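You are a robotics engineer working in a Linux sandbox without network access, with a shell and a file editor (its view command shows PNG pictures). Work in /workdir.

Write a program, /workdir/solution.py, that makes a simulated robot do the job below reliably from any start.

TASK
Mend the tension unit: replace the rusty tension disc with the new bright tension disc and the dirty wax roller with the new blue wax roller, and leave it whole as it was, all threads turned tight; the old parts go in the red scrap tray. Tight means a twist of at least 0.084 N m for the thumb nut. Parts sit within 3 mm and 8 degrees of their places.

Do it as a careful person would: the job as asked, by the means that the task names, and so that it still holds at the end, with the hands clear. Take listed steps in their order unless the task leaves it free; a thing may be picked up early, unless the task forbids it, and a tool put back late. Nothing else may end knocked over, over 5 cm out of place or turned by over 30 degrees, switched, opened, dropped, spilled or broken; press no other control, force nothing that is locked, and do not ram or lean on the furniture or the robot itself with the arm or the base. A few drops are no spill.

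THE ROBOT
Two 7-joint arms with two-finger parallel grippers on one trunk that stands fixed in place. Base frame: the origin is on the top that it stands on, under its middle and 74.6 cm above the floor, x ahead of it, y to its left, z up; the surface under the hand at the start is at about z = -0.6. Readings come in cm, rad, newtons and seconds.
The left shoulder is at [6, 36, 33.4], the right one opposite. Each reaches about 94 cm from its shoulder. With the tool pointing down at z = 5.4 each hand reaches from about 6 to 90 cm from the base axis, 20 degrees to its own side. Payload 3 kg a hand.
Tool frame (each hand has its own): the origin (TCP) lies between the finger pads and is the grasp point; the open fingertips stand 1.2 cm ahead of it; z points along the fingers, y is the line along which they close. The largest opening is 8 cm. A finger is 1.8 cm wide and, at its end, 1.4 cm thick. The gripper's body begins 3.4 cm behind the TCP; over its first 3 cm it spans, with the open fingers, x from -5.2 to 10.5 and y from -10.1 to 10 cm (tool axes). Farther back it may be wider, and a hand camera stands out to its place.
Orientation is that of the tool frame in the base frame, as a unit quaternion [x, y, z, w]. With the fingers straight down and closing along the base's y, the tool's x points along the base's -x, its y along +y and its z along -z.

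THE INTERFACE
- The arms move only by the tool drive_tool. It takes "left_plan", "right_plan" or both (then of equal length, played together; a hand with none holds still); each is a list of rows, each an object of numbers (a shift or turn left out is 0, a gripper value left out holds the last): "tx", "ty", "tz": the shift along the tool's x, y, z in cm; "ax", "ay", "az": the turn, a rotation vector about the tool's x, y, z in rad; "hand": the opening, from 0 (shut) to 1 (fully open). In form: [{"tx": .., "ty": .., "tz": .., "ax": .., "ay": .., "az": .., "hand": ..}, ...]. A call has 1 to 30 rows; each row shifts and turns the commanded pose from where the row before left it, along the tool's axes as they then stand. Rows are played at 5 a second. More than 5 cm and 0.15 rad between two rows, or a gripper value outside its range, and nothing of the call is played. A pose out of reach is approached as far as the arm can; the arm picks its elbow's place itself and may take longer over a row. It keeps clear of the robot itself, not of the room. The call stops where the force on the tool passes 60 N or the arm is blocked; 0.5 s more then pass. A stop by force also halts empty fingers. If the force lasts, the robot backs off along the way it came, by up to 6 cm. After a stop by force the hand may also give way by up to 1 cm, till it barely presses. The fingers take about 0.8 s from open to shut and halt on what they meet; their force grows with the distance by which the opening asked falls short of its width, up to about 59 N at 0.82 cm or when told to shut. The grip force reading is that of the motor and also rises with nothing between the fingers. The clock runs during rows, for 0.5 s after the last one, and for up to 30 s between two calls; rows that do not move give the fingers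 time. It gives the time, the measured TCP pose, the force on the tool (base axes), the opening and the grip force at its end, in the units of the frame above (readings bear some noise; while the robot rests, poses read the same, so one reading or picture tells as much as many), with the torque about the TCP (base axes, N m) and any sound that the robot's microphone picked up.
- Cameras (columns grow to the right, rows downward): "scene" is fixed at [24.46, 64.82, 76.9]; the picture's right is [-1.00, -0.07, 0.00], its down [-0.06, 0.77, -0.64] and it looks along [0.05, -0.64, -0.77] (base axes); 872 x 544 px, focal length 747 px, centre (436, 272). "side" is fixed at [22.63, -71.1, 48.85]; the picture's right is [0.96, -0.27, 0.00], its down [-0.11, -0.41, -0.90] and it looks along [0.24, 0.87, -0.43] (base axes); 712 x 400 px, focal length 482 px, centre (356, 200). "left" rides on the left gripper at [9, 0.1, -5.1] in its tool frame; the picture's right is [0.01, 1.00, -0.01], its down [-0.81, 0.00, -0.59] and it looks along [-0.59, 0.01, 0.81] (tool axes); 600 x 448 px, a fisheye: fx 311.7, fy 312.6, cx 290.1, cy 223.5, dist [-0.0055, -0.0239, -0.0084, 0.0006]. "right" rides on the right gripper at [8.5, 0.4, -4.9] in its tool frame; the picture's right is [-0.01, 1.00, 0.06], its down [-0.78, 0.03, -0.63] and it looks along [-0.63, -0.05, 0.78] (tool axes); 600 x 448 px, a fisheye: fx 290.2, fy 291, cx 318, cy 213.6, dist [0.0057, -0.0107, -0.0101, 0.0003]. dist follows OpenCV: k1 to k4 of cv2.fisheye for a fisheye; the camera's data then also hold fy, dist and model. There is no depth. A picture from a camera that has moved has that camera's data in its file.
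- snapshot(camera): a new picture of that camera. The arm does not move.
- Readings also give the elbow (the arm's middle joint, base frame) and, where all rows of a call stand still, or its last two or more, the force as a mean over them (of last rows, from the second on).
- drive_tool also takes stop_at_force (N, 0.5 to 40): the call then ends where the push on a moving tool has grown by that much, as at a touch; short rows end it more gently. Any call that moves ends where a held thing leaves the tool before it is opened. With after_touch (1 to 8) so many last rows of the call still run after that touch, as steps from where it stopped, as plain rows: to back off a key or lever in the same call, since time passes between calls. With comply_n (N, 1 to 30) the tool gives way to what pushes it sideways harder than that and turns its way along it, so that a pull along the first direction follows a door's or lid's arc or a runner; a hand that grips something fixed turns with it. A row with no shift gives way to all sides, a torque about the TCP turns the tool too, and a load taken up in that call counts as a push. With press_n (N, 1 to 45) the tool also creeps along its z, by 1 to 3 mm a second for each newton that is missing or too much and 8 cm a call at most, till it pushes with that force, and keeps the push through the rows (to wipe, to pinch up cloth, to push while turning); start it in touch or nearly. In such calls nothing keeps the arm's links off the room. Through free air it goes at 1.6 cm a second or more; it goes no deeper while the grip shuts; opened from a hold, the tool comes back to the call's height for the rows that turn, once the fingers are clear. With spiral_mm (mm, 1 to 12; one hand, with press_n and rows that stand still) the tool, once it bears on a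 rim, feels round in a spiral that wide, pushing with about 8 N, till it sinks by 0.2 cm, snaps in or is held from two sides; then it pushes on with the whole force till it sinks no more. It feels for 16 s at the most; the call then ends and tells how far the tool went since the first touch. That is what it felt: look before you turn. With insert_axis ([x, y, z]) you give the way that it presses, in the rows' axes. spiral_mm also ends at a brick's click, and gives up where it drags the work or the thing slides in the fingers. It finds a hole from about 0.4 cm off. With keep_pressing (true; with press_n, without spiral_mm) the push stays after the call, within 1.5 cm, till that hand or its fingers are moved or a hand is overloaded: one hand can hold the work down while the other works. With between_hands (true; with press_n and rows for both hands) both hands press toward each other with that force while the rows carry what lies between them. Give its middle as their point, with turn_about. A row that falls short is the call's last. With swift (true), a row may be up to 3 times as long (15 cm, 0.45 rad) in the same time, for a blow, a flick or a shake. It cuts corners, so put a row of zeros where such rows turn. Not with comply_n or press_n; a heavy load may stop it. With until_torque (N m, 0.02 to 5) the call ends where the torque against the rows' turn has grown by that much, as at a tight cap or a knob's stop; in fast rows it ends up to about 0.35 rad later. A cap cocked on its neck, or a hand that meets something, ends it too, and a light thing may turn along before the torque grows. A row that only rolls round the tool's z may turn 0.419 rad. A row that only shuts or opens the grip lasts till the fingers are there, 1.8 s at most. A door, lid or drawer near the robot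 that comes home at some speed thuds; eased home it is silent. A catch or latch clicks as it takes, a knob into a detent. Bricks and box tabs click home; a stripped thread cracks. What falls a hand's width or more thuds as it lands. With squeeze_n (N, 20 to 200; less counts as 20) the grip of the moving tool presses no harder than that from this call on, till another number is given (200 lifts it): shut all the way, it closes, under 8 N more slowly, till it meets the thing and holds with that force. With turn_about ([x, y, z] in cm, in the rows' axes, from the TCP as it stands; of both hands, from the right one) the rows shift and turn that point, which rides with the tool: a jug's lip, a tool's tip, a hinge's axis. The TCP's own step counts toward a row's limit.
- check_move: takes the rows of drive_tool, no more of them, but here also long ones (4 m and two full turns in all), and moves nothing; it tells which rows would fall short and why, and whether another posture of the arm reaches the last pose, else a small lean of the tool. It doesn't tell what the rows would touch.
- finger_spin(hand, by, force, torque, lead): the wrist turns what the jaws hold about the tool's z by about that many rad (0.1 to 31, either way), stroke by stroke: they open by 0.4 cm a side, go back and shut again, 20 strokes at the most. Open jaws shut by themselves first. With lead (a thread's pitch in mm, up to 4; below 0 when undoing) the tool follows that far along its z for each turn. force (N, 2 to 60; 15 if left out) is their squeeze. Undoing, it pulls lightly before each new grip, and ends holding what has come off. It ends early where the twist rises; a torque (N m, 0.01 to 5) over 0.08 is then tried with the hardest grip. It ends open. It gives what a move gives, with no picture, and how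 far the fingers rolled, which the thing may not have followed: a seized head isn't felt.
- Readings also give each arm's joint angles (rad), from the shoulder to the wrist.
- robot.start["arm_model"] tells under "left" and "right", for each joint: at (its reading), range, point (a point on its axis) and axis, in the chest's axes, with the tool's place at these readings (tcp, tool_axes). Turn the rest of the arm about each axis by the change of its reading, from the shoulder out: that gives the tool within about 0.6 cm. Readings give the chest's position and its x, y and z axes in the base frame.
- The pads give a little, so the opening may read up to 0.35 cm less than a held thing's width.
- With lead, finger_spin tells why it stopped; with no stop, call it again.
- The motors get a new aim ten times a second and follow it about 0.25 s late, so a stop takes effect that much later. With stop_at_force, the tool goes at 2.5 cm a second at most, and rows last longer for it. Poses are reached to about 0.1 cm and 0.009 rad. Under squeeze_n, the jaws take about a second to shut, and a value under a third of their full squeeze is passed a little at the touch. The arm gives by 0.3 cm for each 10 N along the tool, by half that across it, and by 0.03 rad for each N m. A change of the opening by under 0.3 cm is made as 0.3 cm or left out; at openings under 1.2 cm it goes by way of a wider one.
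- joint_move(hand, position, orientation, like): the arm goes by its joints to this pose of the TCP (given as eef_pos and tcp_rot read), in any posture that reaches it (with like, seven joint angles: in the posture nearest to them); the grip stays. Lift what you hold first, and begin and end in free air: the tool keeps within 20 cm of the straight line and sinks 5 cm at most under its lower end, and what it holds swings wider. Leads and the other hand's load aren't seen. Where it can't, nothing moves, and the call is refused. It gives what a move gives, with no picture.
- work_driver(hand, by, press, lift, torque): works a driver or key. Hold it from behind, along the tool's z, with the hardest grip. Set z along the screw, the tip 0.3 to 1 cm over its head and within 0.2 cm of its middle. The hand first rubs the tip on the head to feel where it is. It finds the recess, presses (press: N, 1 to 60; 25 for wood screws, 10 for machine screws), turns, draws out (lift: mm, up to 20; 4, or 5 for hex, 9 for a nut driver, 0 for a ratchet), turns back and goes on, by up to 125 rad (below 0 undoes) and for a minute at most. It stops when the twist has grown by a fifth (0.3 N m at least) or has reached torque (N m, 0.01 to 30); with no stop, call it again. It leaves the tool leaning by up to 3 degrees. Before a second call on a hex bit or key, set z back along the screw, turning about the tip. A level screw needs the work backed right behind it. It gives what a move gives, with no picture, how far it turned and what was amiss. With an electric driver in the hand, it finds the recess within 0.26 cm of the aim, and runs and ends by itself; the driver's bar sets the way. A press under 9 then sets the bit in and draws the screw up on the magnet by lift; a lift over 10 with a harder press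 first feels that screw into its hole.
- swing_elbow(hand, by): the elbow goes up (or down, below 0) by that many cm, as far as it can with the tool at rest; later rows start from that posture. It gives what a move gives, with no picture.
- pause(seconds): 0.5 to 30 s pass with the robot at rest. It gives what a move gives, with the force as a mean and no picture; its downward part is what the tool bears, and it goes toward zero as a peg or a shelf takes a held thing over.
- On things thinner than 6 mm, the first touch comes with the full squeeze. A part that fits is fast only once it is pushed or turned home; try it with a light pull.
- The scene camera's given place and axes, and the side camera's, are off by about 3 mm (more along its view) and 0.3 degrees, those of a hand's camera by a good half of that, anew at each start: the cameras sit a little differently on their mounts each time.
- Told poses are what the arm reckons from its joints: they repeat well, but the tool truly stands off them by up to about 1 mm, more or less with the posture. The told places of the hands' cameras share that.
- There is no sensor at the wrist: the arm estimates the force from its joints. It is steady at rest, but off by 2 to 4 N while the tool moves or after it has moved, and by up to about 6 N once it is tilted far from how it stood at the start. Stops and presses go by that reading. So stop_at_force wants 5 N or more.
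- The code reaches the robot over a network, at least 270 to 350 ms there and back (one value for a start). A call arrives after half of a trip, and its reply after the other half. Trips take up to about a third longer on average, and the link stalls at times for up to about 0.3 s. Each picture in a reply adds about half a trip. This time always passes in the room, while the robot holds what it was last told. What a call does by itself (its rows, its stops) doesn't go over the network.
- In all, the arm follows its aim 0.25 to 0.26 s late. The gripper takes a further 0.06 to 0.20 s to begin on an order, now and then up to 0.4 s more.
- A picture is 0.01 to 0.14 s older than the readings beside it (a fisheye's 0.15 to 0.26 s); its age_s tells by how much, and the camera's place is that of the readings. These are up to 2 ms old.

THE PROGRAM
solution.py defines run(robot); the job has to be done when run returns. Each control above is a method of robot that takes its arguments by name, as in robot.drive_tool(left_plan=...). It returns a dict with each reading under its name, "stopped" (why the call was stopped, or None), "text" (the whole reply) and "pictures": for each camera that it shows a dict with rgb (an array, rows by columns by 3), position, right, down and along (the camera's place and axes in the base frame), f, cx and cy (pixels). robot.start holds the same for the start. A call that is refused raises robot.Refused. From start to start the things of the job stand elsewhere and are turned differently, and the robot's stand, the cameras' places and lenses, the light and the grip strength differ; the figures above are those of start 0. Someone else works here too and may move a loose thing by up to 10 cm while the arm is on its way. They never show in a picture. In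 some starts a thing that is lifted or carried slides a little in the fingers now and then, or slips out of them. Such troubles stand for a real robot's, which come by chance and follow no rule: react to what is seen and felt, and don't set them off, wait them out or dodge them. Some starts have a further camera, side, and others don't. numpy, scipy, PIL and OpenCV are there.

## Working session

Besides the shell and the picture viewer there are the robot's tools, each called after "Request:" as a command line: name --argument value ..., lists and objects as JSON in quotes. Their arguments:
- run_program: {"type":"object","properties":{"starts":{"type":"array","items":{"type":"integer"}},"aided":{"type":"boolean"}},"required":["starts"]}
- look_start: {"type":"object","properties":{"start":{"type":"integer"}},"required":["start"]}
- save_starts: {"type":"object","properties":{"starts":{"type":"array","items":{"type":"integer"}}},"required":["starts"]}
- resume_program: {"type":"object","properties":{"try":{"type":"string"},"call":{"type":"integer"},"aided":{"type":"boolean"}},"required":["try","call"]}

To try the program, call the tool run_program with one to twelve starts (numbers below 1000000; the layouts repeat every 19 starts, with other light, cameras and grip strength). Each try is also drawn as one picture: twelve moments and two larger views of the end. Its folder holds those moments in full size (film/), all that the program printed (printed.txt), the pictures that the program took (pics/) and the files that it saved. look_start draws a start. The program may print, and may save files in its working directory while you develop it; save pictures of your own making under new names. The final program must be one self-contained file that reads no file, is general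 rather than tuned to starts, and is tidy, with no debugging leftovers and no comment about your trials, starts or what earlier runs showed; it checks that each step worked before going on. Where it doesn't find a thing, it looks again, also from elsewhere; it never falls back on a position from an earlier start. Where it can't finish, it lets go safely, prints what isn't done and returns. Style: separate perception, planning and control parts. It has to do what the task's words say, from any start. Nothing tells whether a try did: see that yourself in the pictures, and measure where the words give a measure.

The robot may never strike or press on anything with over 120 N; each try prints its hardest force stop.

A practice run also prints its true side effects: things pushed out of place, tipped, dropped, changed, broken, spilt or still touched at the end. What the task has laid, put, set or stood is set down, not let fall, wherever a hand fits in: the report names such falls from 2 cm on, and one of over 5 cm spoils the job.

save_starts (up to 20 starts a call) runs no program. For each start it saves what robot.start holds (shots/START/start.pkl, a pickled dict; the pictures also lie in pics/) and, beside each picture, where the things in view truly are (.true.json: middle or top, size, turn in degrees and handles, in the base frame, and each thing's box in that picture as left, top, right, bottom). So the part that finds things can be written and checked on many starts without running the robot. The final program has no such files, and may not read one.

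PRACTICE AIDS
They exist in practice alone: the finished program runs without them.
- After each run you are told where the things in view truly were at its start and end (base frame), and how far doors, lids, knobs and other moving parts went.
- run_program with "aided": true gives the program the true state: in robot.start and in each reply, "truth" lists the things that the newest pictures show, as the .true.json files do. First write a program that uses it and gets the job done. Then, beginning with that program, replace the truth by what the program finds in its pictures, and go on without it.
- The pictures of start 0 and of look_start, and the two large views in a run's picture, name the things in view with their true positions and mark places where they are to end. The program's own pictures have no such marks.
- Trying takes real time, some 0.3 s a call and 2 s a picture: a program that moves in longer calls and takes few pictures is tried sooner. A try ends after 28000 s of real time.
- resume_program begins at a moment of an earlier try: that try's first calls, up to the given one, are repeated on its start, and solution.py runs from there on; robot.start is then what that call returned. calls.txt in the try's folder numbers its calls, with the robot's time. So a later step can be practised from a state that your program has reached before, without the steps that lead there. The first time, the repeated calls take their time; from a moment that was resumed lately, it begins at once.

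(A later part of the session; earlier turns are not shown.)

```bash
cd /workdir && cat src/f_arm.py src/g_job.py; cat dev/hook.py dev/build.sh dev/log.sh
```

```text
# ------------------------------------------------------------------------------------------
# Control
# ------------------------------------------------------------------------------------------

TOUCH = 6.0    # N; a push that has grown by this much counts as a touch


class Arm:
    """Moves one arm, works its fingers and takes its camera's pictures."""

    def __init__(self, robot, hand):
        self.robot, self.hand = robot, hand
        self.part = self.held = None    # what the fingers hold, and its pose in the tool's frame
        self._read(robot.start)
        self.mount = Mount(robot.start["pictures"][hand], self.stance.tcp, self.stance.axes)
        model = robot.start["arm_model"][hand]
        shoulder = robot.start["chest position"] + np.array(model["point"][1]) @ robot.start["chest axes"]
        self.limb = Limb(shoulder, tuple(model["range"][6]), self.mount.place)

    def _read(self, reply):
        self.stance = Stance(np.array(reply[self.hand + "_eef_pos"], float),
                             Rotation.from_quat(reply[self.hand + "_tcp_rot"]).as_matrix())
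        self.opening = reply[self.hand + "_gripper_width"]
        self.force = np.array(reply[self.hand + "_wrist_force"], float)
        self.last_joint = reply[self.hand + "_joint angles"][6]
        return reply

    @property
    def roll(self):
        return self.last_joint + wrapped(self.limb.roll(self.stance) - self.last_joint)

    def _rows(self, stances):
        rows = []
        for start, goal in zip([self.stance] + stances, stances):
            step = [*start.axes.T @ (goal.tcp - start.tcp), *Rotation.from_matrix(start.axes.T @ goal.axes).as_rotvec()]
            rows.append(dict(zip(("tx", "ty", "tz", "ax", "ay", "az"), map(float, step))))
        return rows

    def drive(self, rows, **options):
        """Plays rows; gives why they were stopped, or None."""
        for first in range(0, len(rows), 30):
            reply = self._read(self.robot.drive_tool(**{self.hand + "_plan": rows[first:first + 30]}, **options))
            if reply["stopped"]:
                self.wait(0.5)
            self.check_hold()
            if reply["stopped"]:
                return reply["stopped"]
        return None

    def check_hold(self):
        if self.part is not None and self.opening < 2 * self.part.radius - 1.2:
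            part, self.part = self.part, None
            raise Mishap(f"the {part.name} slipped out of the fingers")

    def wait(self, seconds):
        self._read(self.robot.pause(seconds=seconds))

    def reaches(self, waypoints):
        """Whether the robot finds all of a way through waypoints in reach."""
        rows = self._rows(path(self.limb, [self.stance] + waypoints, self.roll, 14.0, 0.8))
        try:
            return "fall short" not in self.robot.check_move(**{self.hand + "_plan": rows})["text"]
        except self.robot.Refused:
            return False

    def move(self, *waypoints, step=4.0, opening=None):
        """Goes through waypoints in free air."""
        rows = self._rows(path(self.limb, [self.stance, *waypoints], self.roll, min(step, 2.5) if self.part else step))
        if opening is not None:
            rows[-1]["hand"] = opening / 8
        stopped = self.drive(rows + [{}])
        goal = waypoints[-1]
        if stopped or np.linalg.norm(self.stance.tcp - goal.tcp) > 1.2 or np.abs(self.stance.axes - goal.axes).max() > 0.1:
            raise Mishap(f"the {self.hand} hand did not get where it was sent ({stopped})")

    def creep(self, goal, step=0.5, force=TOUCH):
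        """Goes toward a goal till it touches something; gives how far it stayed short."""
        rows = self._rows(path(self.limb, [self.stance, goal], self.roll, step, 0.05))
        stopped = self.drive(rows, stop_at_force=force)
        return float(np.linalg.norm(goal.tcp - self.stance.tcp)) if stopped else 0.0

    def press(self, force, seconds=1.0, **options):
        """Pushes straight down with a force."""
        axis = [float(v) for v in self.stance.axes.T @ -UP]
        return self.drive([{}] * round(5 * seconds), press_n=force, insert_axis=axis, **options)

    def open_to(self, opening):
        self.part = None
        self.drive([{"hand": min(opening / 8, 1.0)}, {}])

    def shut(self, squeeze):
        self.drive([{"hand": 0.0}, {}, {}], squeeze_n=squeeze)

    def spin(self, **options):
        """Turns what is between the fingers, stroke by stroke; gives why that ended."""
        return self._read(self.robot.finger_spin(hand=self.hand, **options))["stopped"] or ""

    def look(self):
        picture = self.robot.snapshot(camera=self.hand)["pictures"][self.hand]
        view = View(picture, self.mount, self.opening, self.part is not None)
        self.stance = Stance(view.tcp, view.axes)
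        return view


# ------------------------------------------------------------------------------------------
# The job
# ------------------------------------------------------------------------------------------

SURVEY_HEIGHT, CLEAR_HEIGHT = 28.0, 36.0
SURVEY_LINES = {"left": (48.0, 22.0), "right": (-18.0, 8.0)}
REST = {"left": (36.0, 58.0, CLEAR_HEIGHT), "right": (36.0, -45.0, CLEAR_HEIGHT)}
THREAD_LEAD = 1.2        # mm a turn
TIGHTENING_TWIST = 0.35  # N m; it has to overcome the drag of the last part turn as well
SQUEEZE = {NUT: 40, CAP: 55}


class Job:
    """The steps of the repair. The right arm works at the unit; the left fetches what lies out of its reach."""

    def __init__(self, robot):
        self.arms = [Arm(robot, hand) for hand in HANDS]
        self.worker, self.helper = self.arms
        self.bench = Bench({arm.hand: arm.limb.shoulder for arm in self.arms})
        self.fitted = set()     # the parts that sit in their places on the unit
        self.shunned = []       # spots of the table that turned out not to be free
        self.unit_views = []

    # -- getting about

    def travel(self, arm, goal, opening=None):
        """Takes an arm to the cruising height over a goal, with the other arm out of its way."""
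        for other in self.arms:
            if other is not arm:
                self.rest(other)
        arm.move(*route(arm.limb, self.bench, arm.stance, arm.roll, goal), opening=opening)

    def rest(self, arm):
        goal = Stance(np.array(REST[arm.hand]), downward(0.0))
        if np.linalg.norm(arm.stance.tcp - goal.tcp) > 2:
            arm.move(arm.stance.at_least(CLEAR_HEIGHT), goal)

    def rise(self, arm):
        arm.move(arm.stance.backed(1.5), arm.stance.backed(1.5).at_least(cruise_height(self.bench)), step=2.0)

    def first_in_reach(self, arm, stances):
        for other in self.arms:
            if other is not arm and stances:
                self.rest(other)
        for stance in stances[:3] + stances[3:60:3]:
            if arm.reaches(route(arm.limb, self.bench, arm.stance, arm.roll, stance) + [stance]):
                return stance
        return None

    def look_from(self, arm, stances):
        stance = self.first_in_reach(arm, stances)
        if stance is None:
            raise Mishap("there is no place to look from")
        self.travel(arm, stance, None if arm.part else 8.0)
        return arm.look()

    def overlook(self, arm, point, rise=0.0):
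        return self.look_from(arm, overlooks(arm.limb, self.bench, point, cruise_height(self.bench) + rise))

    # -- finding things

    def survey(self, ahead=0.0):
        """Views of the whole table from high up, by both hands."""
        views = []
        for arm in self.arms:
            self.rest(arm)
        for arm in (self.helper, self.worker):
            for y in SURVEY_LINES[arm.hand]:
                self.travel(arm, Stance(np.array([38.0 + ahead, y + ahead / 2, SURVEY_HEIGHT + ahead]),
                                        downward(0.0, LOOK_PITCH)), 8.0)
                views.append(arm.look())
        return views

    def map_bench(self):
        bench = self.bench
        for ahead in (0.0, 4.0, 8.0):
            views = self.survey(ahead)
            bench.plate, bench.tray = find_plate(views, bench), find_tray(views, bench)
            if bench.plate is not None and bench.tray is not None:
                break
        else:
            raise Failed("the unit or the scrap tray is not to be seen")
        bench.board, bench.leaflet = find_furniture(views, bench)
        for part in (NEW_DISC, NEW_ROLLER):
            for place in likely_places(part, views, bench)[:1]:
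                bench.parts[part] = Pose(place)

    def measure_unit(self):
        """Finds both posts exactly, and on the way how the working hand's camera truly sits."""
        arm, bench = self.worker, self.bench
        view = self.overlook(arm, bench.plate.middle, 3.0)
        nut, cap = (top_part(part, view, bench) for part in (NUT, CAP))
        if nut is None or cap is None:
            raise Mishap("the nut or the cap is not to be seen on the unit")
        yaw = arm.limb.polar(nut.middle)[1]
        nut_views, cap_views = [], []
        for pose, views, looks in ((cap, cap_views, ((-0.6, 4, 8), (-0.6, 0, 5.5), (0.6, 0, 5.5))),
                                   (nut, nut_views, ((1.6, 0, 4), (-1.3, 0, 4), (0, 4, 8), (0, 0, 4)))):
            for turn, ahead, height in looks:
                stance = Stance(pose.middle + ahead * heading(yaw + turn) + UP * height, downward(yaw + turn))
                self.travel(arm, stance)
                views.append(arm.look())
        stud, miss = calibrate_on_stud(nut_views, nut)
        cap = fit(CAP, cap, cap_views, 0.4, size=0.03)
        nut = fit(NUT, Pose(stud - UP * NUT.height / 2, scale=gap(stud, cap.middle) / POST_SPACING), nut_views, 0.1)
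        if miss > 3 or min(nut.score, cap.score) < LIKELY or abs(cap.scale - nut.scale) > 0.04:
            raise Mishap("the views of the unit don't agree")
        top = nut.middle + UP * NUT.height * nut.scale / 2
        arm.shut(20)
        arm.move(Stance(top + UP * (FINGERTIP + 1.0), downward(yaw)))
        if not arm.creep(arm.stance.raised(-2.0), 0.1):
            raise Mishap("the nut is not where it was seen")
        error = float(np.clip(arm.stance.tcp[2] - FINGERTIP - top[2], -0.5, 0.5))
        arm.move(arm.stance.raised(1.5))
        arm.mount.shift = arm.mount.shift - UP * error
        bench.set_posts(stud + UP * error, cap.middle)
        self.fitted = {NUT, WEIGHT, OLD_DISC, CAP, OLD_ROLLER}
        bench.parts.update({part: bench.seat(part) for part in self.fitted})

    def nearest_arm(self, point):
        return self.worker if gap(point, self.worker.limb.shoulder) < 73 else self.helper

    def inspect(self, part, place):
        """Looks closely for a part near a place; gives its pose and the views of it, or None."""
        bench = self.bench
        arm = self.nearest_arm(place)
        above = self.overlook(arm, place)
        poses = [pose_at(part, [above], bench, point) for _, point in sightings(part, above, bench, place, 16)]
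        pose = max(poses, key=lambda pose: pose.evidence, default=None)
        if pose is None or pose.evidence < 0.6 * part.proof:
            return None
        if gap(pose.middle, place) > 3:
            arm = self.nearest_arm(pose.middle)
            above = self.overlook(arm, pose.middle)
        views = [above, self.look_from(arm, side_looks(arm.limb, bench, pose.middle, arm.stance.yaw))]
        pose = pose_at(part, views, bench, pose.middle)
        return (pose, views) if pose.evidence > part.proof and pose.score > LIKELY else None

    def places_to_try(self, part):
        if part in self.bench.parts:
            last = self.bench.parts.pop(part).middle
            yield from (last, last)
        for ahead in (0.0, 8.0):
            yield from likely_places(part, self.survey(ahead), self.bench)[:3]

    def locate(self, part):
        for place in self.places_to_try(part):
            found = self.inspect(part, place)
            if found:
                self.bench.parts[part] = found[0]
                return found
        raise Failed(f"the {part.name} is not to be found")

    def sits(self, part):
        """Looks whether a part sits in its place on the unit, and notes the answer."""
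        arm, seat = self.worker, self.bench.seat(part)
        if gap(arm.stance.tcp, seat.middle) > 2 or arm.stance.axes[2, 2] > -0.98:
            self.travel(arm, Stance(seat.middle, downward(arm.limb.polar(seat.middle)[1] - 0.4)))
        pose = refit(part, seat, [arm.look()], (0.08, 0.08, 0.3), 0.04)
        if pose.score > SEATED and abs(pose.middle[2] - seat.middle[2]) < 0.2 and pose.tilt < 0.12:
            self.fitted.add(part)
            self.bench.parts[part] = seat
        else:
            self.fitted.discard(part)
        return part in self.fitted

    # -- taking, holding and putting down

    def pick(self, part):
        """Takes a part from wherever it is; gives the arm that holds it."""
        for arm in self.arms:
            if arm.part is part:
                return arm
        pose, views = (self.bench.seat(part), []) if part in self.fitted else self.locate(part)
        first = self.nearest_arm(pose.middle)
        for arm in sorted(self.arms, key=lambda arm: arm is not first):
            for slack in (1.4, 0.7):
                opening = 2 * part.radius * pose.scale + slack
                grasp = self.first_in_reach(arm, grasps(arm.limb, self.bench, part, pose, opening))
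                if grasp is not None:
                    self.grasp(arm, part, pose, views, grasp, opening)
                    self.lift(arm)
                    return arm
        raise Failed(f"no hand gets at the {part.name}")

    def reach_for(self, arm, part, pose, views, grasp, opening):
        """Brings the open fingers round a part, with a last look on the way; gives the part's pose."""
        near = grasp.backed(2.8)
        self.travel(arm, near, opening)
        if arm.creep(near, force=10) > 0.5:
            raise Mishap(f"something is in the way to the {part.name}")
        if views:
            view = arm.look()
            seen = refit(part, pose, [view], 0.25)
            if seen.score < LIKELY:
                raise Mishap(f"the {part.name} is no longer where it was")
            seen = refit(part, seen, [view] + [v for v in views if v.mount is arm.mount])
            grasp, pose = grasp.shifted(seen.middle - pose.middle), seen
        short = arm.creep(grasp, 0.3)
        if short > 0.4:
            raise Mishap(f"the fingers don't get round the {part.name}")
        return pose

    def grasp(self, arm, part, pose, views, grasp, opening):
        pose = self.reach_for(arm, part, pose, views, grasp, opening)
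        arm.shut(SQUEEZE.get(part, 30))
        if abs(arm.opening + 0.1 - 2 * part.radius * pose.scale) > 0.45:
            arm.open_to(opening)
            self.fitted.discard(part)
            raise Mishap(f"the fingers did not close on the {part.name}")
        self.note_hold(arm, part, pose)

    def note_hold(self, arm, part, pose):
        held = arm.stance.local(pose)
        arm.part, arm.held = part, replace(held, middle=held.middle * [1, 0, 1])
        self.fitted.discard(part)
        self.bench.parts.pop(part, None)

    def lift(self, arm):
        """Draws the held part straight up, slowly while it may be on a post."""
        top = self.bench.post(arm.part)
        if gap(arm.stance.tcp, top) < 2:
            arm.move(arm.stance.at_least(top[2] + 2.8), step=0.4)
            arm.move(arm.stance.at_least(cruise_height(self.bench)))
        else:
            self.rise(arm)

    def see_hold(self, arm):
        """Looks how the part sits in the fingers now; gives the view, and whether the part was made out."""
        view = arm.look()
        pose = pose_in_hand(arm.part, arm.stance.world(arm.held), view)
        if pose.score > LIKELY:
            arm.held = arm.stance.local(pose)
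        return view, pose.score > LIKELY

    def let_go(self, arm):
        """Opens the fingers a little and draws the hand back."""
        self.bench.parts[arm.part] = arm.stance.world(arm.held)
        arm.open_to(arm.opening + 1.1)
        self.rise(arm)

    def set_down(self, arm, spots, ground):
        """Lays the held part on one of some spots, if a look shows the bare ground's colour there."""
        part = arm.part
        self.see_hold(arm)
        stance = self.first_in_reach(arm, placings(arm.limb, self.bench, part, arm.held, spots))
        if stance is None:
            raise Mishap(f"there is no room to put the {part.name} down")
        middle = stance.world(arm.held).middle
        self.travel(arm, stance)
        view, _ = self.see_hold(arm)
        if not is_bare(view, at_height(middle, self.bench.ground(middle)), part.radius + 0.3, ground):
            self.shunned.append(middle)
            raise Mishap(f"the spot for the {part.name} is taken")
        arm.move(carrying(arm.held, stance.axes, middle).raised(3.5))
        if arm.creep(carrying(arm.held, stance.axes, middle).raised(-1.0), 0.25) > 2.2:
            raise Mishap(f"the {part.name} met something on the way down")
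        self.let_go(arm)

    def lay_aside(self, arm):
        limbs = [arm.limb, self.worker.limb]
        self.set_down(arm, free_spots(self.bench, arm.part, limbs, self.shunned), GREY)

    def fetch(self, part):
        """Gets a part into the working hand."""
        while self.pick(part) is not self.worker:
            self.lay_aside(self.helper)

    def thread_on(self, part):
        """Fetches a part and lowers it on its post as far as it goes; gives how high over its seat it stays."""
        arm, bench = self.worker, self.bench
        self.fetch(part)
        seat, top = bench.seat(part), bench.post(part)[2]
        entry = top - (seat.middle[2] - part.height * bench.scale / 2)
        _, made_out = self.see_hold(arm)
        stance = self.first_in_reach(arm, placings(arm.limb, bench, part, arm.held, [(seat, 0.0)]))
        if stance is None or not made_out or not is_handy(part, arm.held):
            self.lay_aside(arm)
            raise Mishap(f"the {part.name} sat badly in the fingers")
        self.travel(arm, stance)
        for attempt in range(3):
            for _ in range(3):
                arm.move(stance.raised(entry + 1.2), step=1.0)
                _, made_out = self.see_hold(arm)
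                stance = squared(arm.held, stance.axes, seat)
                if gap(stance.tcp, arm.stance.tcp) < 0.25:
                    break
            if not made_out or not is_handy(part, arm.held):
                break
            arm.move(stance.raised(entry + 0.5), step=0.3)
            arm.creep(stance.raised(entry - 0.4), 0.15)
            if arm.stance.tcp[2] - stance.tcp[2] > entry - 0.25 and attempt:
                arm.press(8, spiral_mm=2 * attempt)
            if arm.stance.tcp[2] - stance.tcp[2] < entry - 0.25:
                arm.creep(stance.raised(-0.4), 0.25)
                return arm.stance.tcp[2] - stance.tcp[2]
        self.lift(arm)
        self.lay_aside(arm)
        raise Mishap(f"the {part.name} did not go on its post")

    # -- the steps

    def remove_nut(self):
        arm, seat = self.worker, self.bench.seat(NUT)
        if NUT in self.fitted:
            opening = 2 * NUT.radius * seat.scale + 1.2
            self.reach_for(arm, NUT, seat, [], grasps(arm.limb, self.bench, NUT, seat, opening)[0], opening)
            start = arm.stance.tcp[2]
            for _ in range(6):
                if "come off" in arm.spin(by=-25, force=25, lead=-THREAD_LEAD):
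                    break
            else:
                raise Failed("the thumb nut does not come off")
            arm.shut(SQUEEZE[NUT])
            self.note_hold(arm, NUT, replace(seat, middle=seat.middle + UP * (arm.stance.tcp[2] - start)))
            self.lift(arm)
        if arm.part is NUT:
            self.lay_aside(arm)

    def remove(self, part):
        self.lay_aside(self.pick(part))

    def scrap(self, part):
        arm, bench = self.worker, self.bench
        self.fetch(part)
        for rise in (8.0, 18.0):
            tray = find_tray([self.overlook(arm, bench.tray.middle, rise)], bench)
            if tray is not None:
                bench.tray = tray
                break
        else:
            raise Mishap("the scrap tray is not where it was")
        self.set_down(arm, tray_spots(bench, part), RED)

    def install(self, part):
        arm = self.worker
        height = self.thread_on(part)
        if part is CAP:
            arm.press(35)
        elif height > 0.6:
            arm.press(8, spiral_mm=2)
        self.let_go(arm)
        if not self.sits(part):
            raise Mishap(f"the {part.name} does not sit in its place")

    def install_nut(self):
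        arm = self.worker
        self.thread_on(NUT)
        self.bench.parts[NUT], arm.part = self.bench.seat(NUT), None
        for _ in range(5):
            if "twist" in arm.spin(by=25, force=20, lead=THREAD_LEAD, torque=TIGHTENING_TWIST):
                break
        arm.open_to(2 * NUT.radius + 1.2)
        self.rise(arm)
        if not self.sits(NUT):
            raise Failed("the thumb nut does not go down")

    def attempt(self, step, *parts):
        """Does a step, and does it again from where things then are if something goes wrong."""
        for _ in range(10):
            try:
                return step(*parts)
            except Mishap as mishap:
                print(f"Trying again: {mishap}.")
                reason = mishap
        raise Failed(reason)

    def run(self):
        steps = [("find the unit and the tray", self.map_bench),
                 ("measure the unit", self.measure_unit),
                 ("take the thumb nut off", self.remove_nut),
                 ("take the weight off", self.remove, WEIGHT),
                 ("scrap the rusty disc", self.scrap, OLD_DISC),
                 ("fit the new disc", self.install, NEW_DISC),
                 ("put the weight back", self.install, WEIGHT),
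                 ("screw the thumb nut tight", self.install_nut),
                 ("take the cap off", self.remove, CAP),
                 ("scrap the dirty roller", self.scrap, OLD_ROLLER),
                 ("fit the new roller", self.install, NEW_ROLLER),
                 ("press the cap back on", self.install, CAP)]
        try:
            while steps:
                self.attempt(*steps[0][1:])
                steps.pop(0)
            print("The tension unit is mended.")
        except Failed as failure:
            print(f"Stopped, as {failure}. Not done: {'; '.join(step[0] for step in steps)}.")
        for arm in self.arms:
            self.rest(arm)


def run(robot):
    Job(robot).run()


# ===== development logging (not part of the final program) =====
import pickle as _pk, traceback as _tb, functools as _ft
np.set_printoptions(precision=2, suppress=True, linewidth=250)
_LOG=[]; _T={}; _S=dict(n=0,t=0.0,depth=0); _REC=[]
_print=print
def _log(*a): _LOG.append('%3d %5.0f %s%s'%(_S['n'],_S['t'],' '*_S['depth'],' '.join(map(str,a))))
def print(*a): _log('PRINT',*a); _print('[%d]'%_S['n'],*a)
def _f(x):
    if isinstance(x,Part): return x.name
    if isinstance(x,Pose): return 'P(%s ax%s q%.2f e%.0f)'%(x.middle,x.axis,x.score,x.evidence)
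    if isinstance(x,Stance): return 'S(%s yaw%.2f z%s)'%(x.tcp,x.yaw,x.axes[:2,2])
    if isinstance(x,Arm): return x.hand
    if isinstance(x,View): return 'V%d'%x.n
    if isinstance(x,(Job,Bench,Colour)): return ''
    if isinstance(x,(list,tuple)): return '('+','.join(_f(y) for y in x[:3])+')'
    if isinstance(x,float): return '%.2f'%x
    return str(x)
class _Spy:
    def __init__(s,r): s.r=r; s.start=r.start; s.Refused=r.Refused; s.note(r.start)
    def note(s,rep):
        for t in rep.get('truth') or []:
            if isinstance(t,dict): _T[t['name']]=dict(t,n=_S['n'])
    def __getattr__(s,name):
        def call(**kw):
            _S['n']+=1
            rep=getattr(s.r,name)(**kw); s.note(rep); _S['t']=rep.get('time_s',_S['t'])
            h=kw.get('hand') or ('left' if 'left_plan' in kw else 'right')
            if name=='check_move':
                if 'fall short' in rep['text']: _log('. check',rep['text'][:170].replace('\n',' '))
            elif name!='snapshot':
                _log('.',name,h[0],{k:(len(v) if 'plan' in k else v) for k,v in kw.items() if k not in('hand','insert_axis')},rep[h+'_eef_pos'],'F',rep[h+'_wrist_force'],'Tz',rep[h+'_ft_torque'][2],'w',rep[h+'_gripper_width'],'q7',rep[h+'_joint angles'][6],rep['stopped'] or '',{k:v for k,v in rep.items() if not k.startswith(('left','right','chest','text','truth','pictures','stopped','time'))} or '')
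            return rep
        return call
def _truth(part):
    t=_T.get(part.name); return 'TRUE %s t%s y%s @%d'%(t['centre'],t['tilt'],t['yaw'],t['n']) if t else ''
def _wrap(owner,name,enter=True):
    fn=getattr(owner,name) if not isinstance(owner,dict) else owner[name]
    @_ft.wraps(fn)
    def w(*a,**k):
        part=next((x for x in a if isinstance(x,Part)),None) or next((x.part for x in a if isinstance(x,Arm)),None)
        if enter: _log('>',name,*[_f(x) for x in a if isinstance(x,(Part,Arm,Stance,np.ndarray))])
        _S['depth']+=enter
        try: r=fn(*a,**k)
        finally: _S['depth']-=enter
        if name=='pose_in_hand':
            st=Stance(a[2].tcp,a[2].axes); t=_T.get(part.name)
            _log('= in_hand',part.name,'was',st.local(a[1]).middle,'now',_f(st.local(r)),'TRUE %s t%s'%(st.local(Pose(np.array(t['centre']))).middle,t['tilt']) if t and t['n']==_S['n'] else '')
        elif r is not None: _log('=',name,part.name if part and not enter else '',_f(r),_truth(part) if part else '')
        return r
    if isinstance(owner,dict): owner[name]=w
    else: setattr(owner,name,w)
for _n in [n for n,v in vars(Job).items() if callable(v) and not n.startswith('_') and n not in('run','attempt','rest','rise','travel','first_in_reach','look_from','overlook','nearest_arm','places_to_try','see_hold','note_hold','make_way')]: _wrap(Job,_n)
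for _n in ('pose_in_hand','pose_at','calibrate_on_stud','top_part','likely_places','pose_on_post'):
    if _n in globals(): _wrap(globals(),_n,False)
_look=Arm.look
def _look2(s):
    v=_look(s); v.n=_S['n']; m=s.mount
    _REC.append(dict(n=v.n,hand=s.hand,opening=v.opening,loaded=v.loaded,part=s.part and s.part.name,truth={k:t for k,t in _T.items() if t['n']==v.n})); return v
Arm.look=_look2
def run(robot):
    job=None
    try:
        job=Job(_Spy(robot)); (globals().get('_experiment') or Job.run)(job)
    except Exception:
        _log(_tb.format_exc()); _print(_tb.format_exc()[-700:])
    finally:
        open('log.txt','w').write('\n'.join(_LOG)+'\n')
        if job:
            b=job.bench; d=lambda o:None if o is None else vars(o)
            _pk.dump(dict(rec=_REC,mounts={a.hand:vars(a.mount) for a in job.arms},limbs={a.hand:vars(a.limb) for a in job.arms},bench={k:(d(v) if isinstance(v,Block) else v) for k,v in vars(b).items() if k!='parts'}),open('state.pkl','wb'))
cd /workdir
if [ "$1" = final ]; then cat src/*.py > solution.py; else cat src/*.py dev/hook.py $1 > solution.py; fi
python -c "import solution" && wc -l solution.py
# usage: log.sh run [from] [to] [width]
awk -v a=${2:-0} -v b=${3:-9999} '$1+0>=a && $1+0<=b' /workdir/runs/$1/log.txt | sed "s/drive_tool //; s/'[a-z]*_plan': //; s/ {\"[a-z]* joints allow.*//; s/'//g; s/stop_at_force/saf/; s/, / /g; s/tension //g" | cut -c1-${4:-190}
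```

```bash
cd /workdir && sh dev/log.sh 012_start20 283 312 230; cat dev/data.py; ls runs runs/012_start20
```

```text
283   894     > grasp right retaining cap S([27.32 13.67  1.37] yaw0.79 z[-0.03 -0.02])
283   894      > reach_for right retaining cap S([27.32 13.67  1.37] yaw0.79 z[-0.03 -0.02])
284   897       . r {5} [27.39 13.76 12.85] F [2.4 -0.1 1.7] Tz 0.26 w 4.28 q7 0.545  
285   901       . r {18 saf: 10} [27.43 13.74 4.15] F [1.6 2.0 1.6] Tz 0.19 w 4.28 q7 0.641  
287   905       . r {10 saf: 6.0} [27.26 13.72 1.36] F [1.5 0.3 2.5] Tz 0.11 w 4.28 q7 0.67  
287   905      = reach_for  P([27.28 13.66  0.67] ax[ 0.03 -0.    1.  ] q0.82 e28) TRUE [27.3 13.6 0.6] t0 y-105.0 @287
288   906      . r {3 squeeze_n: 55} [27.25 13.72 1.36] F [1.6 0.2 2.6] Tz 0.11 w 2.85 q7 0.67  
288   906     > lift right
289   909      . r {7} [27.27 13.73 12.89] F [1.9 0.3 1.1] Tz 0.13 w 2.85 q7 0.546  
289   909    = pick  right TRUE [27.3 13.7 12.2] t0 y-106.0 @289
290   909   = in_hand retaining cap was [-0.01  0.    0.69] now P([-0.02  0.03  0.68] ax[ 0.02 -0.   -1.  ] q0.72 e26) TRUE [-0.03 -0.02  0.68] t0
292   912   . r {7} [38.22 13.58 12.83] F [1.9 -0.4 0.4] Tz 0.02 w 2.85 q7 0.155  
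293   914   . r {5} [38.14 13.55 9.71] F [2.2 0.8 0.7] Tz 0.27 w 2.85 q7 0.183  
294   914   = in_hand retaining cap was [-0.02  0.03  0.68] now P([-0.02  0.04  0.68] ax[ 0.01  0.   -1.  ] q0.76 e27) TRUE [0.06 0.03 0.73] t1
295   916   . r {4} [38.12 13.57 9.13] F [0.4 0.5 1.3] Tz 0.17 w 2.85 q7 0.183  
296   919   . r {7 saf: 6.0} [38.16 13.53 8.15] F [2.3 0.6 1.5] Tz 0.19 w 2.85 q7 0.192  
297   921   . r {5 saf: 6.0} [38.16 13.6 7.56] F [3.2 0.8 0.4] Tz 0.19 w 2.85 q7 0.197 stopped in row 5 (right hand): the force on the tool changed by as much as was asked; the commanded pose now lies on the rows line as far along
298   922   . pause r {seconds: 0.5} [38.16 13.6 7.56] F [2.5 0.7 0.1] Tz 0.19 w 2.85 q7 0.199  
298   922  = thread_on  0.03 TRUE [38.2 13.6 6.8] t1 y-91.0 @298
299   924  . r {5 press_n: 35} [38.24 13.71 7.26] F [-6.0 -9.0 29.8] Tz 0.21 w 2.88 q7 0.201  
299   924  > let_go right
300   926   . r {2} [38.27 13.74 7.27] F [2.6 0.3 1.7] Tz 0.24 w 3.95 q7 0.202  
301   928   . r {5} [38.19 13.55 11.49] F [2.4 -0.3 0.8] Tz 0.21 w 3.95 q7 0.166  
301   928 PRINT Trying again: the right hand did not get where it was sent (None).
301   928 > install retaining cap
301   928  > thread_on retaining cap
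301   928   > fetch retaining cap
301   928    > pick retaining cap
301   928     > locate retaining cap
301   928      > inspect retaining cap [38.21 13.75  6.58]
303   931       . r {11} [41.67 15.69 12.84] F [2.0 0.9 1.6] Tz 0.07 w 7.95 q7 0.475  
304   931       = pose_at retaining cap P([38.18 13.57  7.22] ax[-0.09 -0.01  1.  ] q0.94 e29) TRUE [38.2 13.6 7.0] t0 y-90.0 @304
304   931       = pose_at retaining cap P([37.32 22.69  5.54] ax[ 0.68  0.72 -0.14] q0.40 e12) TRUE [38.2 13.6 7.0] t0 y-90.0 @304
306   936       . r {7} [35.54 12.09 13.0] F [2.5 1.6 2.3] Tz 0.09 w 7.95 q7 0.646  
307   936       = pose_at retaining cap P([38.18 13.59  7.  ] ax[0.03 0.01 1.  ] q0.86 e29) TRUE [38.2 13.6 7.0] t0 y-90.0 @307
307   936      = inspect  (P([38.18 13.59  7.  ] ax[0.03 0.01 1.  ] q0.86 e29),(V304,V307)) TRUE [38.2 13.6 7.0] t0 y-90.0 @307
307   936     = locate  (P([38.18 13.59  7.  ] ax[0.03 0.01 1.  ] q0.86 e29),(V304,V307)) TRUE [38.2 13.6 7.0] t0 y-90.0 @307
308   936     > grasp right retaining cap S([38.2  13.6   7.73] yaw1.05 z[-0.03 -0.01])
308   936      > reach_for right retaining cap S([38.2  13.6   7.73] yaw1.05 z[-0.03 -0.01])
309   939       . r {7} [38.29 13.62 12.83] F [1.2 0.3 1.0] Tz 0.13 w 4.35 q7 0.131  
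310   941       . r {5 saf: 10} [38.27 13.68 10.58] F [2.4 1.4 1.3] Tz 0.29 w 4.35 q7 0.141  
312   945       . r {10 saf: 6.0} [38.14 13.57 7.79] F [2.0 -0.6 2.6] Tz 0.22 w 4.35 q7 0.159  
312   945      = reach_for  P([38.16 13.6   7.03] ax[ 0.03 -0.01  1.  ] q0.83 e29) TRUE [38.2 13.6 7.0] t0 y-90.0 @312
import pickle, glob, numpy as np, json
def tour(s):
    f=glob.glob('/workdir/runs/01[01]_start%d/tour.pkl'%s)[0]
    return pickle.load(open(f,'rb'))
def start(s):
    return pickle.load(open('/workdir/shots/%d/start.pkl'%s,'rb'))
def mont(ims,cols,out,labels=None):
    from PIL import Image, ImageDraw
    ims=[Image.fromarray(np.ascontiguousarray(i)) for i in ims]
    W=max(i.width for i in ims);H=max(i.height for i in ims)
    M=Image.new('RGB',(W*cols,H*((len(ims)+cols-1)//cols)))
    d=ImageDraw.Draw(M)
    for k,i in enumerate(ims):
        x,y=(k%cols)*W,(k//cols)*H; M.paste(i,(x,y))
        if labels: t=str(labels[k]); d.rectangle([x,y,x+6*len(t)+4,y+12],fill=(0,0,0)); d.text((x+2,y),t,fill=(255,255,0))
    M.save(out)
def loadpic(f):
    from PIL import Image
    p=json.load(open(f.replace('.png','.json'))); p={k:(np.array(v) if isinstance(v,list) else v) for k,v in p.items()}
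    p['rgb']=np.array(Image.open(f).convert('RGB')); return p
def lib(*names,**over):
    import types
    m=types.ModuleType('lib'); import sys; sys.modules['lib']=m
    m.__dict__.update(over)
    for f in sorted(glob.glob('/workdir/src/*.py')):
        if not names or f.split('/')[-1][0] in names[0]: exec(compile(open(f).read(),f,'exec'),m.__dict__)
    return m
def views(L,s,hand,mount=None):
    from scipy.spatial.transform import Rotation as Rot
    d=tour(s); out=[]
    for l in d['log']:
        if l['hand']!=hand: continue
        r=l['read']; mount=mount or L.Mount(l['pic'],np.array(r[hand+'_eef_pos']),Rot.from_quat(r[hand+'_tcp_rot']).as_matrix()); v=L.View(l['pic'],mount,r[hand+'_gripper_width']); v.tag=l['tag']; out.append(v)
    [v.tones for v in out if v.tag=='survey']
    return out,d['truth']
def calib(L,s,h):
    """dot calibration, with the height tied to the truth"""
    from scipy import ndimage
    from scipy.optimize import least_squares
    V,T=views(L,s,h); top=np.r_[T['thumb nut']['centre'][:2],(T['thumb nut']['foot_top_z'][1]+T['thumb nut']['centre'][2]+0.585)/2]
    def dot(v,guess):
        for it in range(2):
            G=L.level_grid(guess,0.7,0.02); l=np.exp(v.tones_at(G)[...,2])
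            m=ndimage.binary_fill_holes(L.largest_patch(l>(np.percentile(l,40)+np.percentile(l,94))/2)); guess=G[m].mean(0)
        return v.project(guess)
    W=[v for v in V if v.tag=='nut']; D=[dot(v,top) for v in W]; m=V[0].mount
    def res(x):
        m.shift,m.turn=x[3:6],x[6:9]
        return np.concatenate([(v.project(x[:3])-d)/0.6 for v,d in zip(W,D)]+[x[3:6]/0.15,x[6:]/0.003,[(x[2]-top[2])/0.01]])
    r=least_squares(res,np.r_[top,np.zeros(6)],x_scale=[1]*6+[.03]*3); res(r.x)
    return V,T,r.x[:3]
def draw(L,part,pose,v,half=70,out=240):
    import cv2
    u,w=v.project(pose.middle); k=out/(2*half)
    M=np.array([[-k,0,out/2+k*u],[0,-k,out/2+k*w]])
    im=cv2.warpAffine(v.rgb,M,(out,out),flags=cv2.INTER_CUBIC).clip(0,255).astype(np.uint8)
    P,_=L.outline(part,pose,v)
    if len(P):
        for q in v.project(P)@M[:,:2].T+M[:,2]: cv2.circle(im,(int(q[0]*16),int(q[1]*16)),14,(255,0,255),-1,cv2.LINE_AA,4)
    return im
def profile_map(L,items,R,H):
    """items: (view, foot, scale); mean edge support on far, side and near arcs"""
    out=np.zeros((len(H),len(R),3))
    for v,foot,s in items:
        d=v.eye-foot; a0=np.arctan2(d[1],d[0])
        for k,A in enumerate((np.pi+np.linspace(-1.35,1.35,18),np.linspace(0,6.28,36),np.linspace(-1.25,1.25,18))):
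            o=np.c_[np.cos(a0+A),np.sin(a0+A),0*A]; t=np.cross([0,0,1],o)
            for i,h in enumerate(H):
                P=(foot+s*(R[:,None,None]*o+[0,0,h])).reshape(-1,3); D=np.tile(t,(len(R),1))
                px=v.project(P); n=L.unit(v.project(P+1e-3*D)-px)[:,::-1]*[1,-1]
                pl,st=L.edges_across(v,px,n,2,2)
                out[i,:,k]+=(st*np.exp(-(pl/0.6)**2/2)).max(1).reshape(len(R),-1).mean(1)
    return out/len(items)
def peaks(M,R,H,thr=0.3):
    from scipy import ndimage
    for k,n in enumerate(('far','all','near')):
        m=M[...,k]; I,J=np.nonzero((m==ndimage.maximum_filter(m,5))&(m>thr))
        print(n,sorted([(round(m[i,j],2).item(),round(R[j],2).item(),round(H[i],2).item()) for i,j in zip(I,J)],reverse=True)[:8])
def oldviews(L):
    V,T,top=calib(L,0,'left'); v0=V[0]; out={}
    for f in sorted(glob.glob('/workdir/runs/00[56]_start0/pics/*.png')):
        p=loadpic(f)
        out[int(f[-12:-9])]=L.View(p,v0.mount,5.0)
    return out,top
runs:
002_start0
003_start0
004_start0
005_start0
006_start0
007_start0
008_start0
009_start0
010_start0
010_start1
010_start2
010_start3
010_start4
010_start5
010_start6
010_start7
010_start8
010_start9
011_start10
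011_start11
011_start12
011_start13
011_start14
011_start15
011_start16
011_start17
011_start18
012_start20

runs/012_start20:
calls.txt
film
film.png
log.txt
pics
printed.txt
solution.py
state.pkl
```

```bash
cd /workdir && sed -n '297,303p' runs/012_start20/calls.txt | cut -c1-400; sh dev/log.sh 012_start20 313 330 200; tail -20 runs/012_start20/printed.txt | cut -c1-600
```

```text
297 920.7 s drive_tool
298 922.1 s pause
299 924.0 s drive_tool
300 925.9 s drive_tool
301 927.8 s drive_tool
302 928.3 s check_move
303 931.4 s drive_tool
313   946      . r {3 squeeze_n: 55} [38.17 13.56 7.8] F [3.7 -1.5 3.1] Tz 0.2 w 2.85 q7 0.159  
313   946     > lift right
314   949      . r {7} [38.12 13.61 9.88] F [2.5 0.5 1.1] Tz 0.11 w 2.85 q7 0.143  {heard: pop}
315   950      . r {3} [38.12 13.57 12.88] F [1.5 1.6 0.9] Tz -0.06 w 2.85 q7 0.119  
315   950    = pick  right TRUE [38.1 13.6 12.1] t0 y-90.0 @315
316   950   = in_hand retaining cap was [-0.04  0.    0.77] now P([-0.09  0.03  0.8 ] ax[-0.01  0.02 -1.  ] q0.76 e27) TRUE [-0.02  0.02  0.79] t0
318   953   . r {3} [38.13 13.49 12.9] F [2.4 1.1 0.6] Tz 0.02 w 2.85 q7 0.136  
319   955   . r {5} [38.1 13.45 9.79] F [2.5 1.1 2.3] Tz 0.15 w 2.85 q7 0.152  
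320   955   = in_hand retaining cap was [-0.09  0.03  0.8 ] now P([-0.08  0.03  0.79] ax[-0.01  0.02 -1.  ] q0.77 e28) TRUE [-0.05 -0.03  0.83] t2
321   957   . r {4} [38.03 13.51 9.14] F [2.1 -0.7 1.5] Tz 0.24 w 2.85 q7 0.159  
322   959   . r {6 saf: 6.0} [38.13 13.46 8.28] F [2.3 0.1 2.0] Tz 0.13 w 2.85 q7 0.155  
323   961   . r {5 saf: 6.0} [38.13 13.55 7.66] F [4.1 1.8 -0.3] Tz 0.24 w 2.85 q7 0.171 stopped in row 5 (right hand): the force on the tool changed by as much as was asked; the commanded pose now li
324   962   . pause r {seconds: 0.5} [38.13 13.55 7.67] F [3.8 1.3 -1.3] Tz 0.23 w 2.85 q7 0.173  
324   962  = thread_on  0.02 TRUE [38.2 13.6 6.8] t1 y-91.0 @324
325   964  . r {5 press_n: 35} [38.19 13.64 7.42] F [-3.9 -7.1 30.4] Tz 0.28 w 2.85 q7 0.173  
325   964  > let_go right
326   966   . r {2} [38.21 13.67 7.42] F [2.9 -0.8 1.5] Tz 0.17 w 3.95 q7 0.175  {heard: pop}
327   968   . r {4} [38.19 13.45 11.45] F [1.1 -0.4 0.9] Tz 0.05 w 3.95 q7 0.136  
327   968 PRINT Trying again: the right hand did not get where it was sent (None).
327   968 > install retaining cap
327   968  > thread_on retaining cap
327   968   > fetch retaining cap
327   968    > pick retaining cap
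327   968     > locate retaining cap
327   968      > inspect retaining cap [38.2  13.75  6.63]
329   972       . r {11} [41.54 15.79 12.85] F [1.7 0.6 1.9] Tz 0.07 w 7.95 q7 0.468  
330   972       = pose_at retaining cap P([38.18 13.57  7.31] ax[-0.14  0.02  0.99] q0.94 e29) TRUE [38.2 13.6 7.0] t0 y-92.0 @330
330   972       = pose_at retaining cap P([37.76 23.27  5.37] ax[ 0.62  0.78 -0.1 ] q0.34 e10) TRUE [38.2 13.6 7.0] t0 y-92.0 @330
[301] Trying again: the right hand did not get where it was sent (None).
[327] Trying again: the right hand did not get where it was sent (None).
[353] Trying again: the right hand did not get where it was sent (None).
[379] Trying again: the right hand did not get where it was sent (None).
[405] Trying again: the right hand did not get where it was sent (None).
[431] Trying again: the right hand did not get where it was sent (None).
[457] Trying again: the right hand did not get where it was sent (None).
[483] Trying again: the right hand did not get where it was sent (None).
[509] Trying again: the right hand did not get where it was sent (None).
[535] Trying again: the right hand did not get where it was sent (None).
[535] Stopped, as the right hand did not get where it was sent (None). Not done: press the cap back on.
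```

```bash
cd /workdir && grep -n "heard" runs/012_start20/log.txt | sed "s/drive_tool //; s/'[a-z]*_plan': //" | cut -c1-220 | head -40; grep -n "retaining cap" runs/012_start20/log.txt | head -14 | cut -c1-200; grep -l -i "heard\|click" runs/*/printed.txt
```

```text
270:198   736    . r {8} [38.21, 13.52, 10.03] F [1.3, -0.7, 0.7] Tz 0.09 w 2.85 q7 0.12  {'heard': 'pop'}
406:297   921   . r {5, 'stop_at_force': 6.0} [38.16, 13.6, 7.56] F [3.2, 0.8, 0.4] Tz 0.19 w 2.85 q7 0.197 stopped in row 5 (right hand): the force on the tool changed by as much as was asked; the commanded pose now lie
435:314   949      . r {7} [38.12, 13.61, 9.88] F [2.5, 0.5, 1.1] Tz 0.11 w 2.85 q7 0.143  {'heard': 'pop'}
444:323   961   . r {5, 'stop_at_force': 6.0} [38.13, 13.55, 7.66] F [4.1, 1.8, -0.3] Tz 0.24 w 2.85 q7 0.171 stopped in row 5 (right hand): the force on the tool changed by as much as was asked; the commanded pose now l
449:326   966   . r {2} [38.21, 13.67, 7.42] F [2.9, -0.8, 1.5] Tz 0.17 w 3.95 q7 0.175  {'heard': 'pop'}
482:349  1002   . r {5, 'stop_at_force': 6.0} [38.11, 13.51, 7.67] F [2.3, 0.4, 1.3] Tz 0.32 w 2.85 q7 0.178 stopped in row 5 (right hand): the force on the tool changed by as much as was asked; the commanded pose now li
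487:352  1008   . r {2} [38.21, 13.64, 7.43] F [1.2, -0.2, 1.1] Tz 0.14 w 3.95 q7 0.175  {'heard': 'pop'}
520:375  1043   . r {5, 'stop_at_force': 6.0} [38.16, 13.6, 7.64] F [2.5, -0.6, 2.4] Tz 0.18 w 2.85 q7 0.171 stopped in row 5 (right hand): the force on the tool changed by as much as was asked; the commanded pose now li
525:378  1049   . r {2} [38.23, 13.73, 7.45] F [1.4, 0.3, 0.9] Tz 0.21 w 3.95 q7 0.175  {'heard': 'pop'}
558:401  1085   . r {5, 'stop_at_force': 6.0} [38.15, 13.59, 7.66] F [1.9, 2.5, 0.2] Tz 0.11 w 2.85 q7 0.169 stopped in row 5 (right hand): the force on the tool changed by as much as was asked; the commanded pose now li
563:404  1090   . r {2} [38.24, 13.68, 7.42] F [2.5, -0.1, 2.0] Tz 0.24 w 3.95 q7 0.175  {'heard': 'pop'}
596:427  1125   . r {5, 'stop_at_force': 6.0} [38.14, 13.52, 7.63] F [4.0, 0.4, 1.0] Tz 0.2 w 2.85 q7 0.143 stopped in row 5 (right hand): the force on the tool changed by as much as was asked; the commanded pose now lie
601:430  1131   . r {2} [38.21, 13.67, 7.36] F [2.7, -0.1, 0.0] Tz 0.13 w 3.95 q7 0.154  {'heard': 'pop'}
634:453  1167   . r {5, 'stop_at_force': 6.0} [38.12, 13.55, 7.65] F [1.8, -0.5, 0.8] Tz 0.31 w 2.85 q7 0.154 stopped in row 5 (right hand): the force on the tool changed by as much as was asked; the commanded pose now l
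663:470  1197      . r {7} [38.16, 13.62, 9.99] F [2.3, -0.3, -0.4] Tz 0.01 w 2.85 q7 0.124  {'heard': 'pop'}
672:479  1209   . r {4, 'stop_at_force': 6.0} [38.14, 13.56, 7.59] F [0.3, 0.5, 1.5] Tz 0.12 w 2.85 q7 0.138 stopped in row 4 (right hand): the force on the tool changed by as much as was asked; the commanded pose now li
677:482  1215   . r {2} [38.24, 13.68, 7.37] F [2.1, -1.0, 1.0] Tz 0.13 w 3.95 q7 0.143  {'heard': 'pop'}
710:505  1250   . r {5, 'stop_at_force': 6.0} [38.2, 13.61, 7.6] F [3.5, 1.5, -2.4] Tz 0.28 w 2.85 q7 0.143 stopped in row 5 (right hand): the force on the tool changed by as much as was asked; the commanded pose now lie
715:508  1256   . r {2} [38.27, 13.79, 7.28] F [1.6, -0.3, 0.5] Tz 0.15 w 3.95 q7 0.154  {'heard': 'pop'}
748:531  1292   . r {5, 'stop_at_force': 6.0} [38.16, 13.56, 7.71] F [0.9, 0.4, -0.7] Tz 0.31 w 2.85 q7 0.136 stopped in row 5 (right hand): the force on the tool changed by as much as was asked; the commanded pose now l
753:534  1298   . r {2} [38.27, 13.73, 7.43] F [2.6, -1.0, 2.2] Tz 0.14 w 3.95 q7 0.141  {'heard': 'pop'}
16: 14    28  = top_part retaining cap P([38.09 13.42  6.39] ax[0. 0. 1.] q0.87 e26) TRUE [38.2, 13.6, 6.8] t0 y-91.0 @14
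260:192   723 > remove retaining cap
261:192   723  > pick retaining cap
262:193   723   > grasp right retaining cap S([38.14 13.59  7.59] yaw1.05 z[0. 0.])
263:193   723    > reach_for right retaining cap S([38.14 13.59  7.59] yaw1.05 z[0. 0.])
275:200   737    = in_hand retaining cap was [0.02 0.   0.7 ] now P([-0.    0.04  0.65] ax[-0.03  0.01 -1.  ] q0.77 e28) TRUE [ 0.01 -0.07  0.69] t0
277:203   740    = in_hand retaining cap was [-0.    0.04  0.65] now P([0.02 0.04 0.64] ax[-0.02  0.02 -1.  ] q0.66 e23) TRUE [ 0.08 -0.02  0.68] t2
377:276   884 > install retaining cap
378:276   884  > thread_on retaining cap
379:276   884   > fetch retaining cap
380:276   884    > pick retaining cap
381:276   884     > locate retaining cap
382:276   884      > inspect retaining cap [27.24 13.66  0.71]
384:279   889       = pose_at retaining cap P([27.29 13.58  1.15] ax[-0.01 -0.01  1.  ] q0.93 e29) TRUE [27.3, 13.6, 0.6] t0 y-105.0 @279
```

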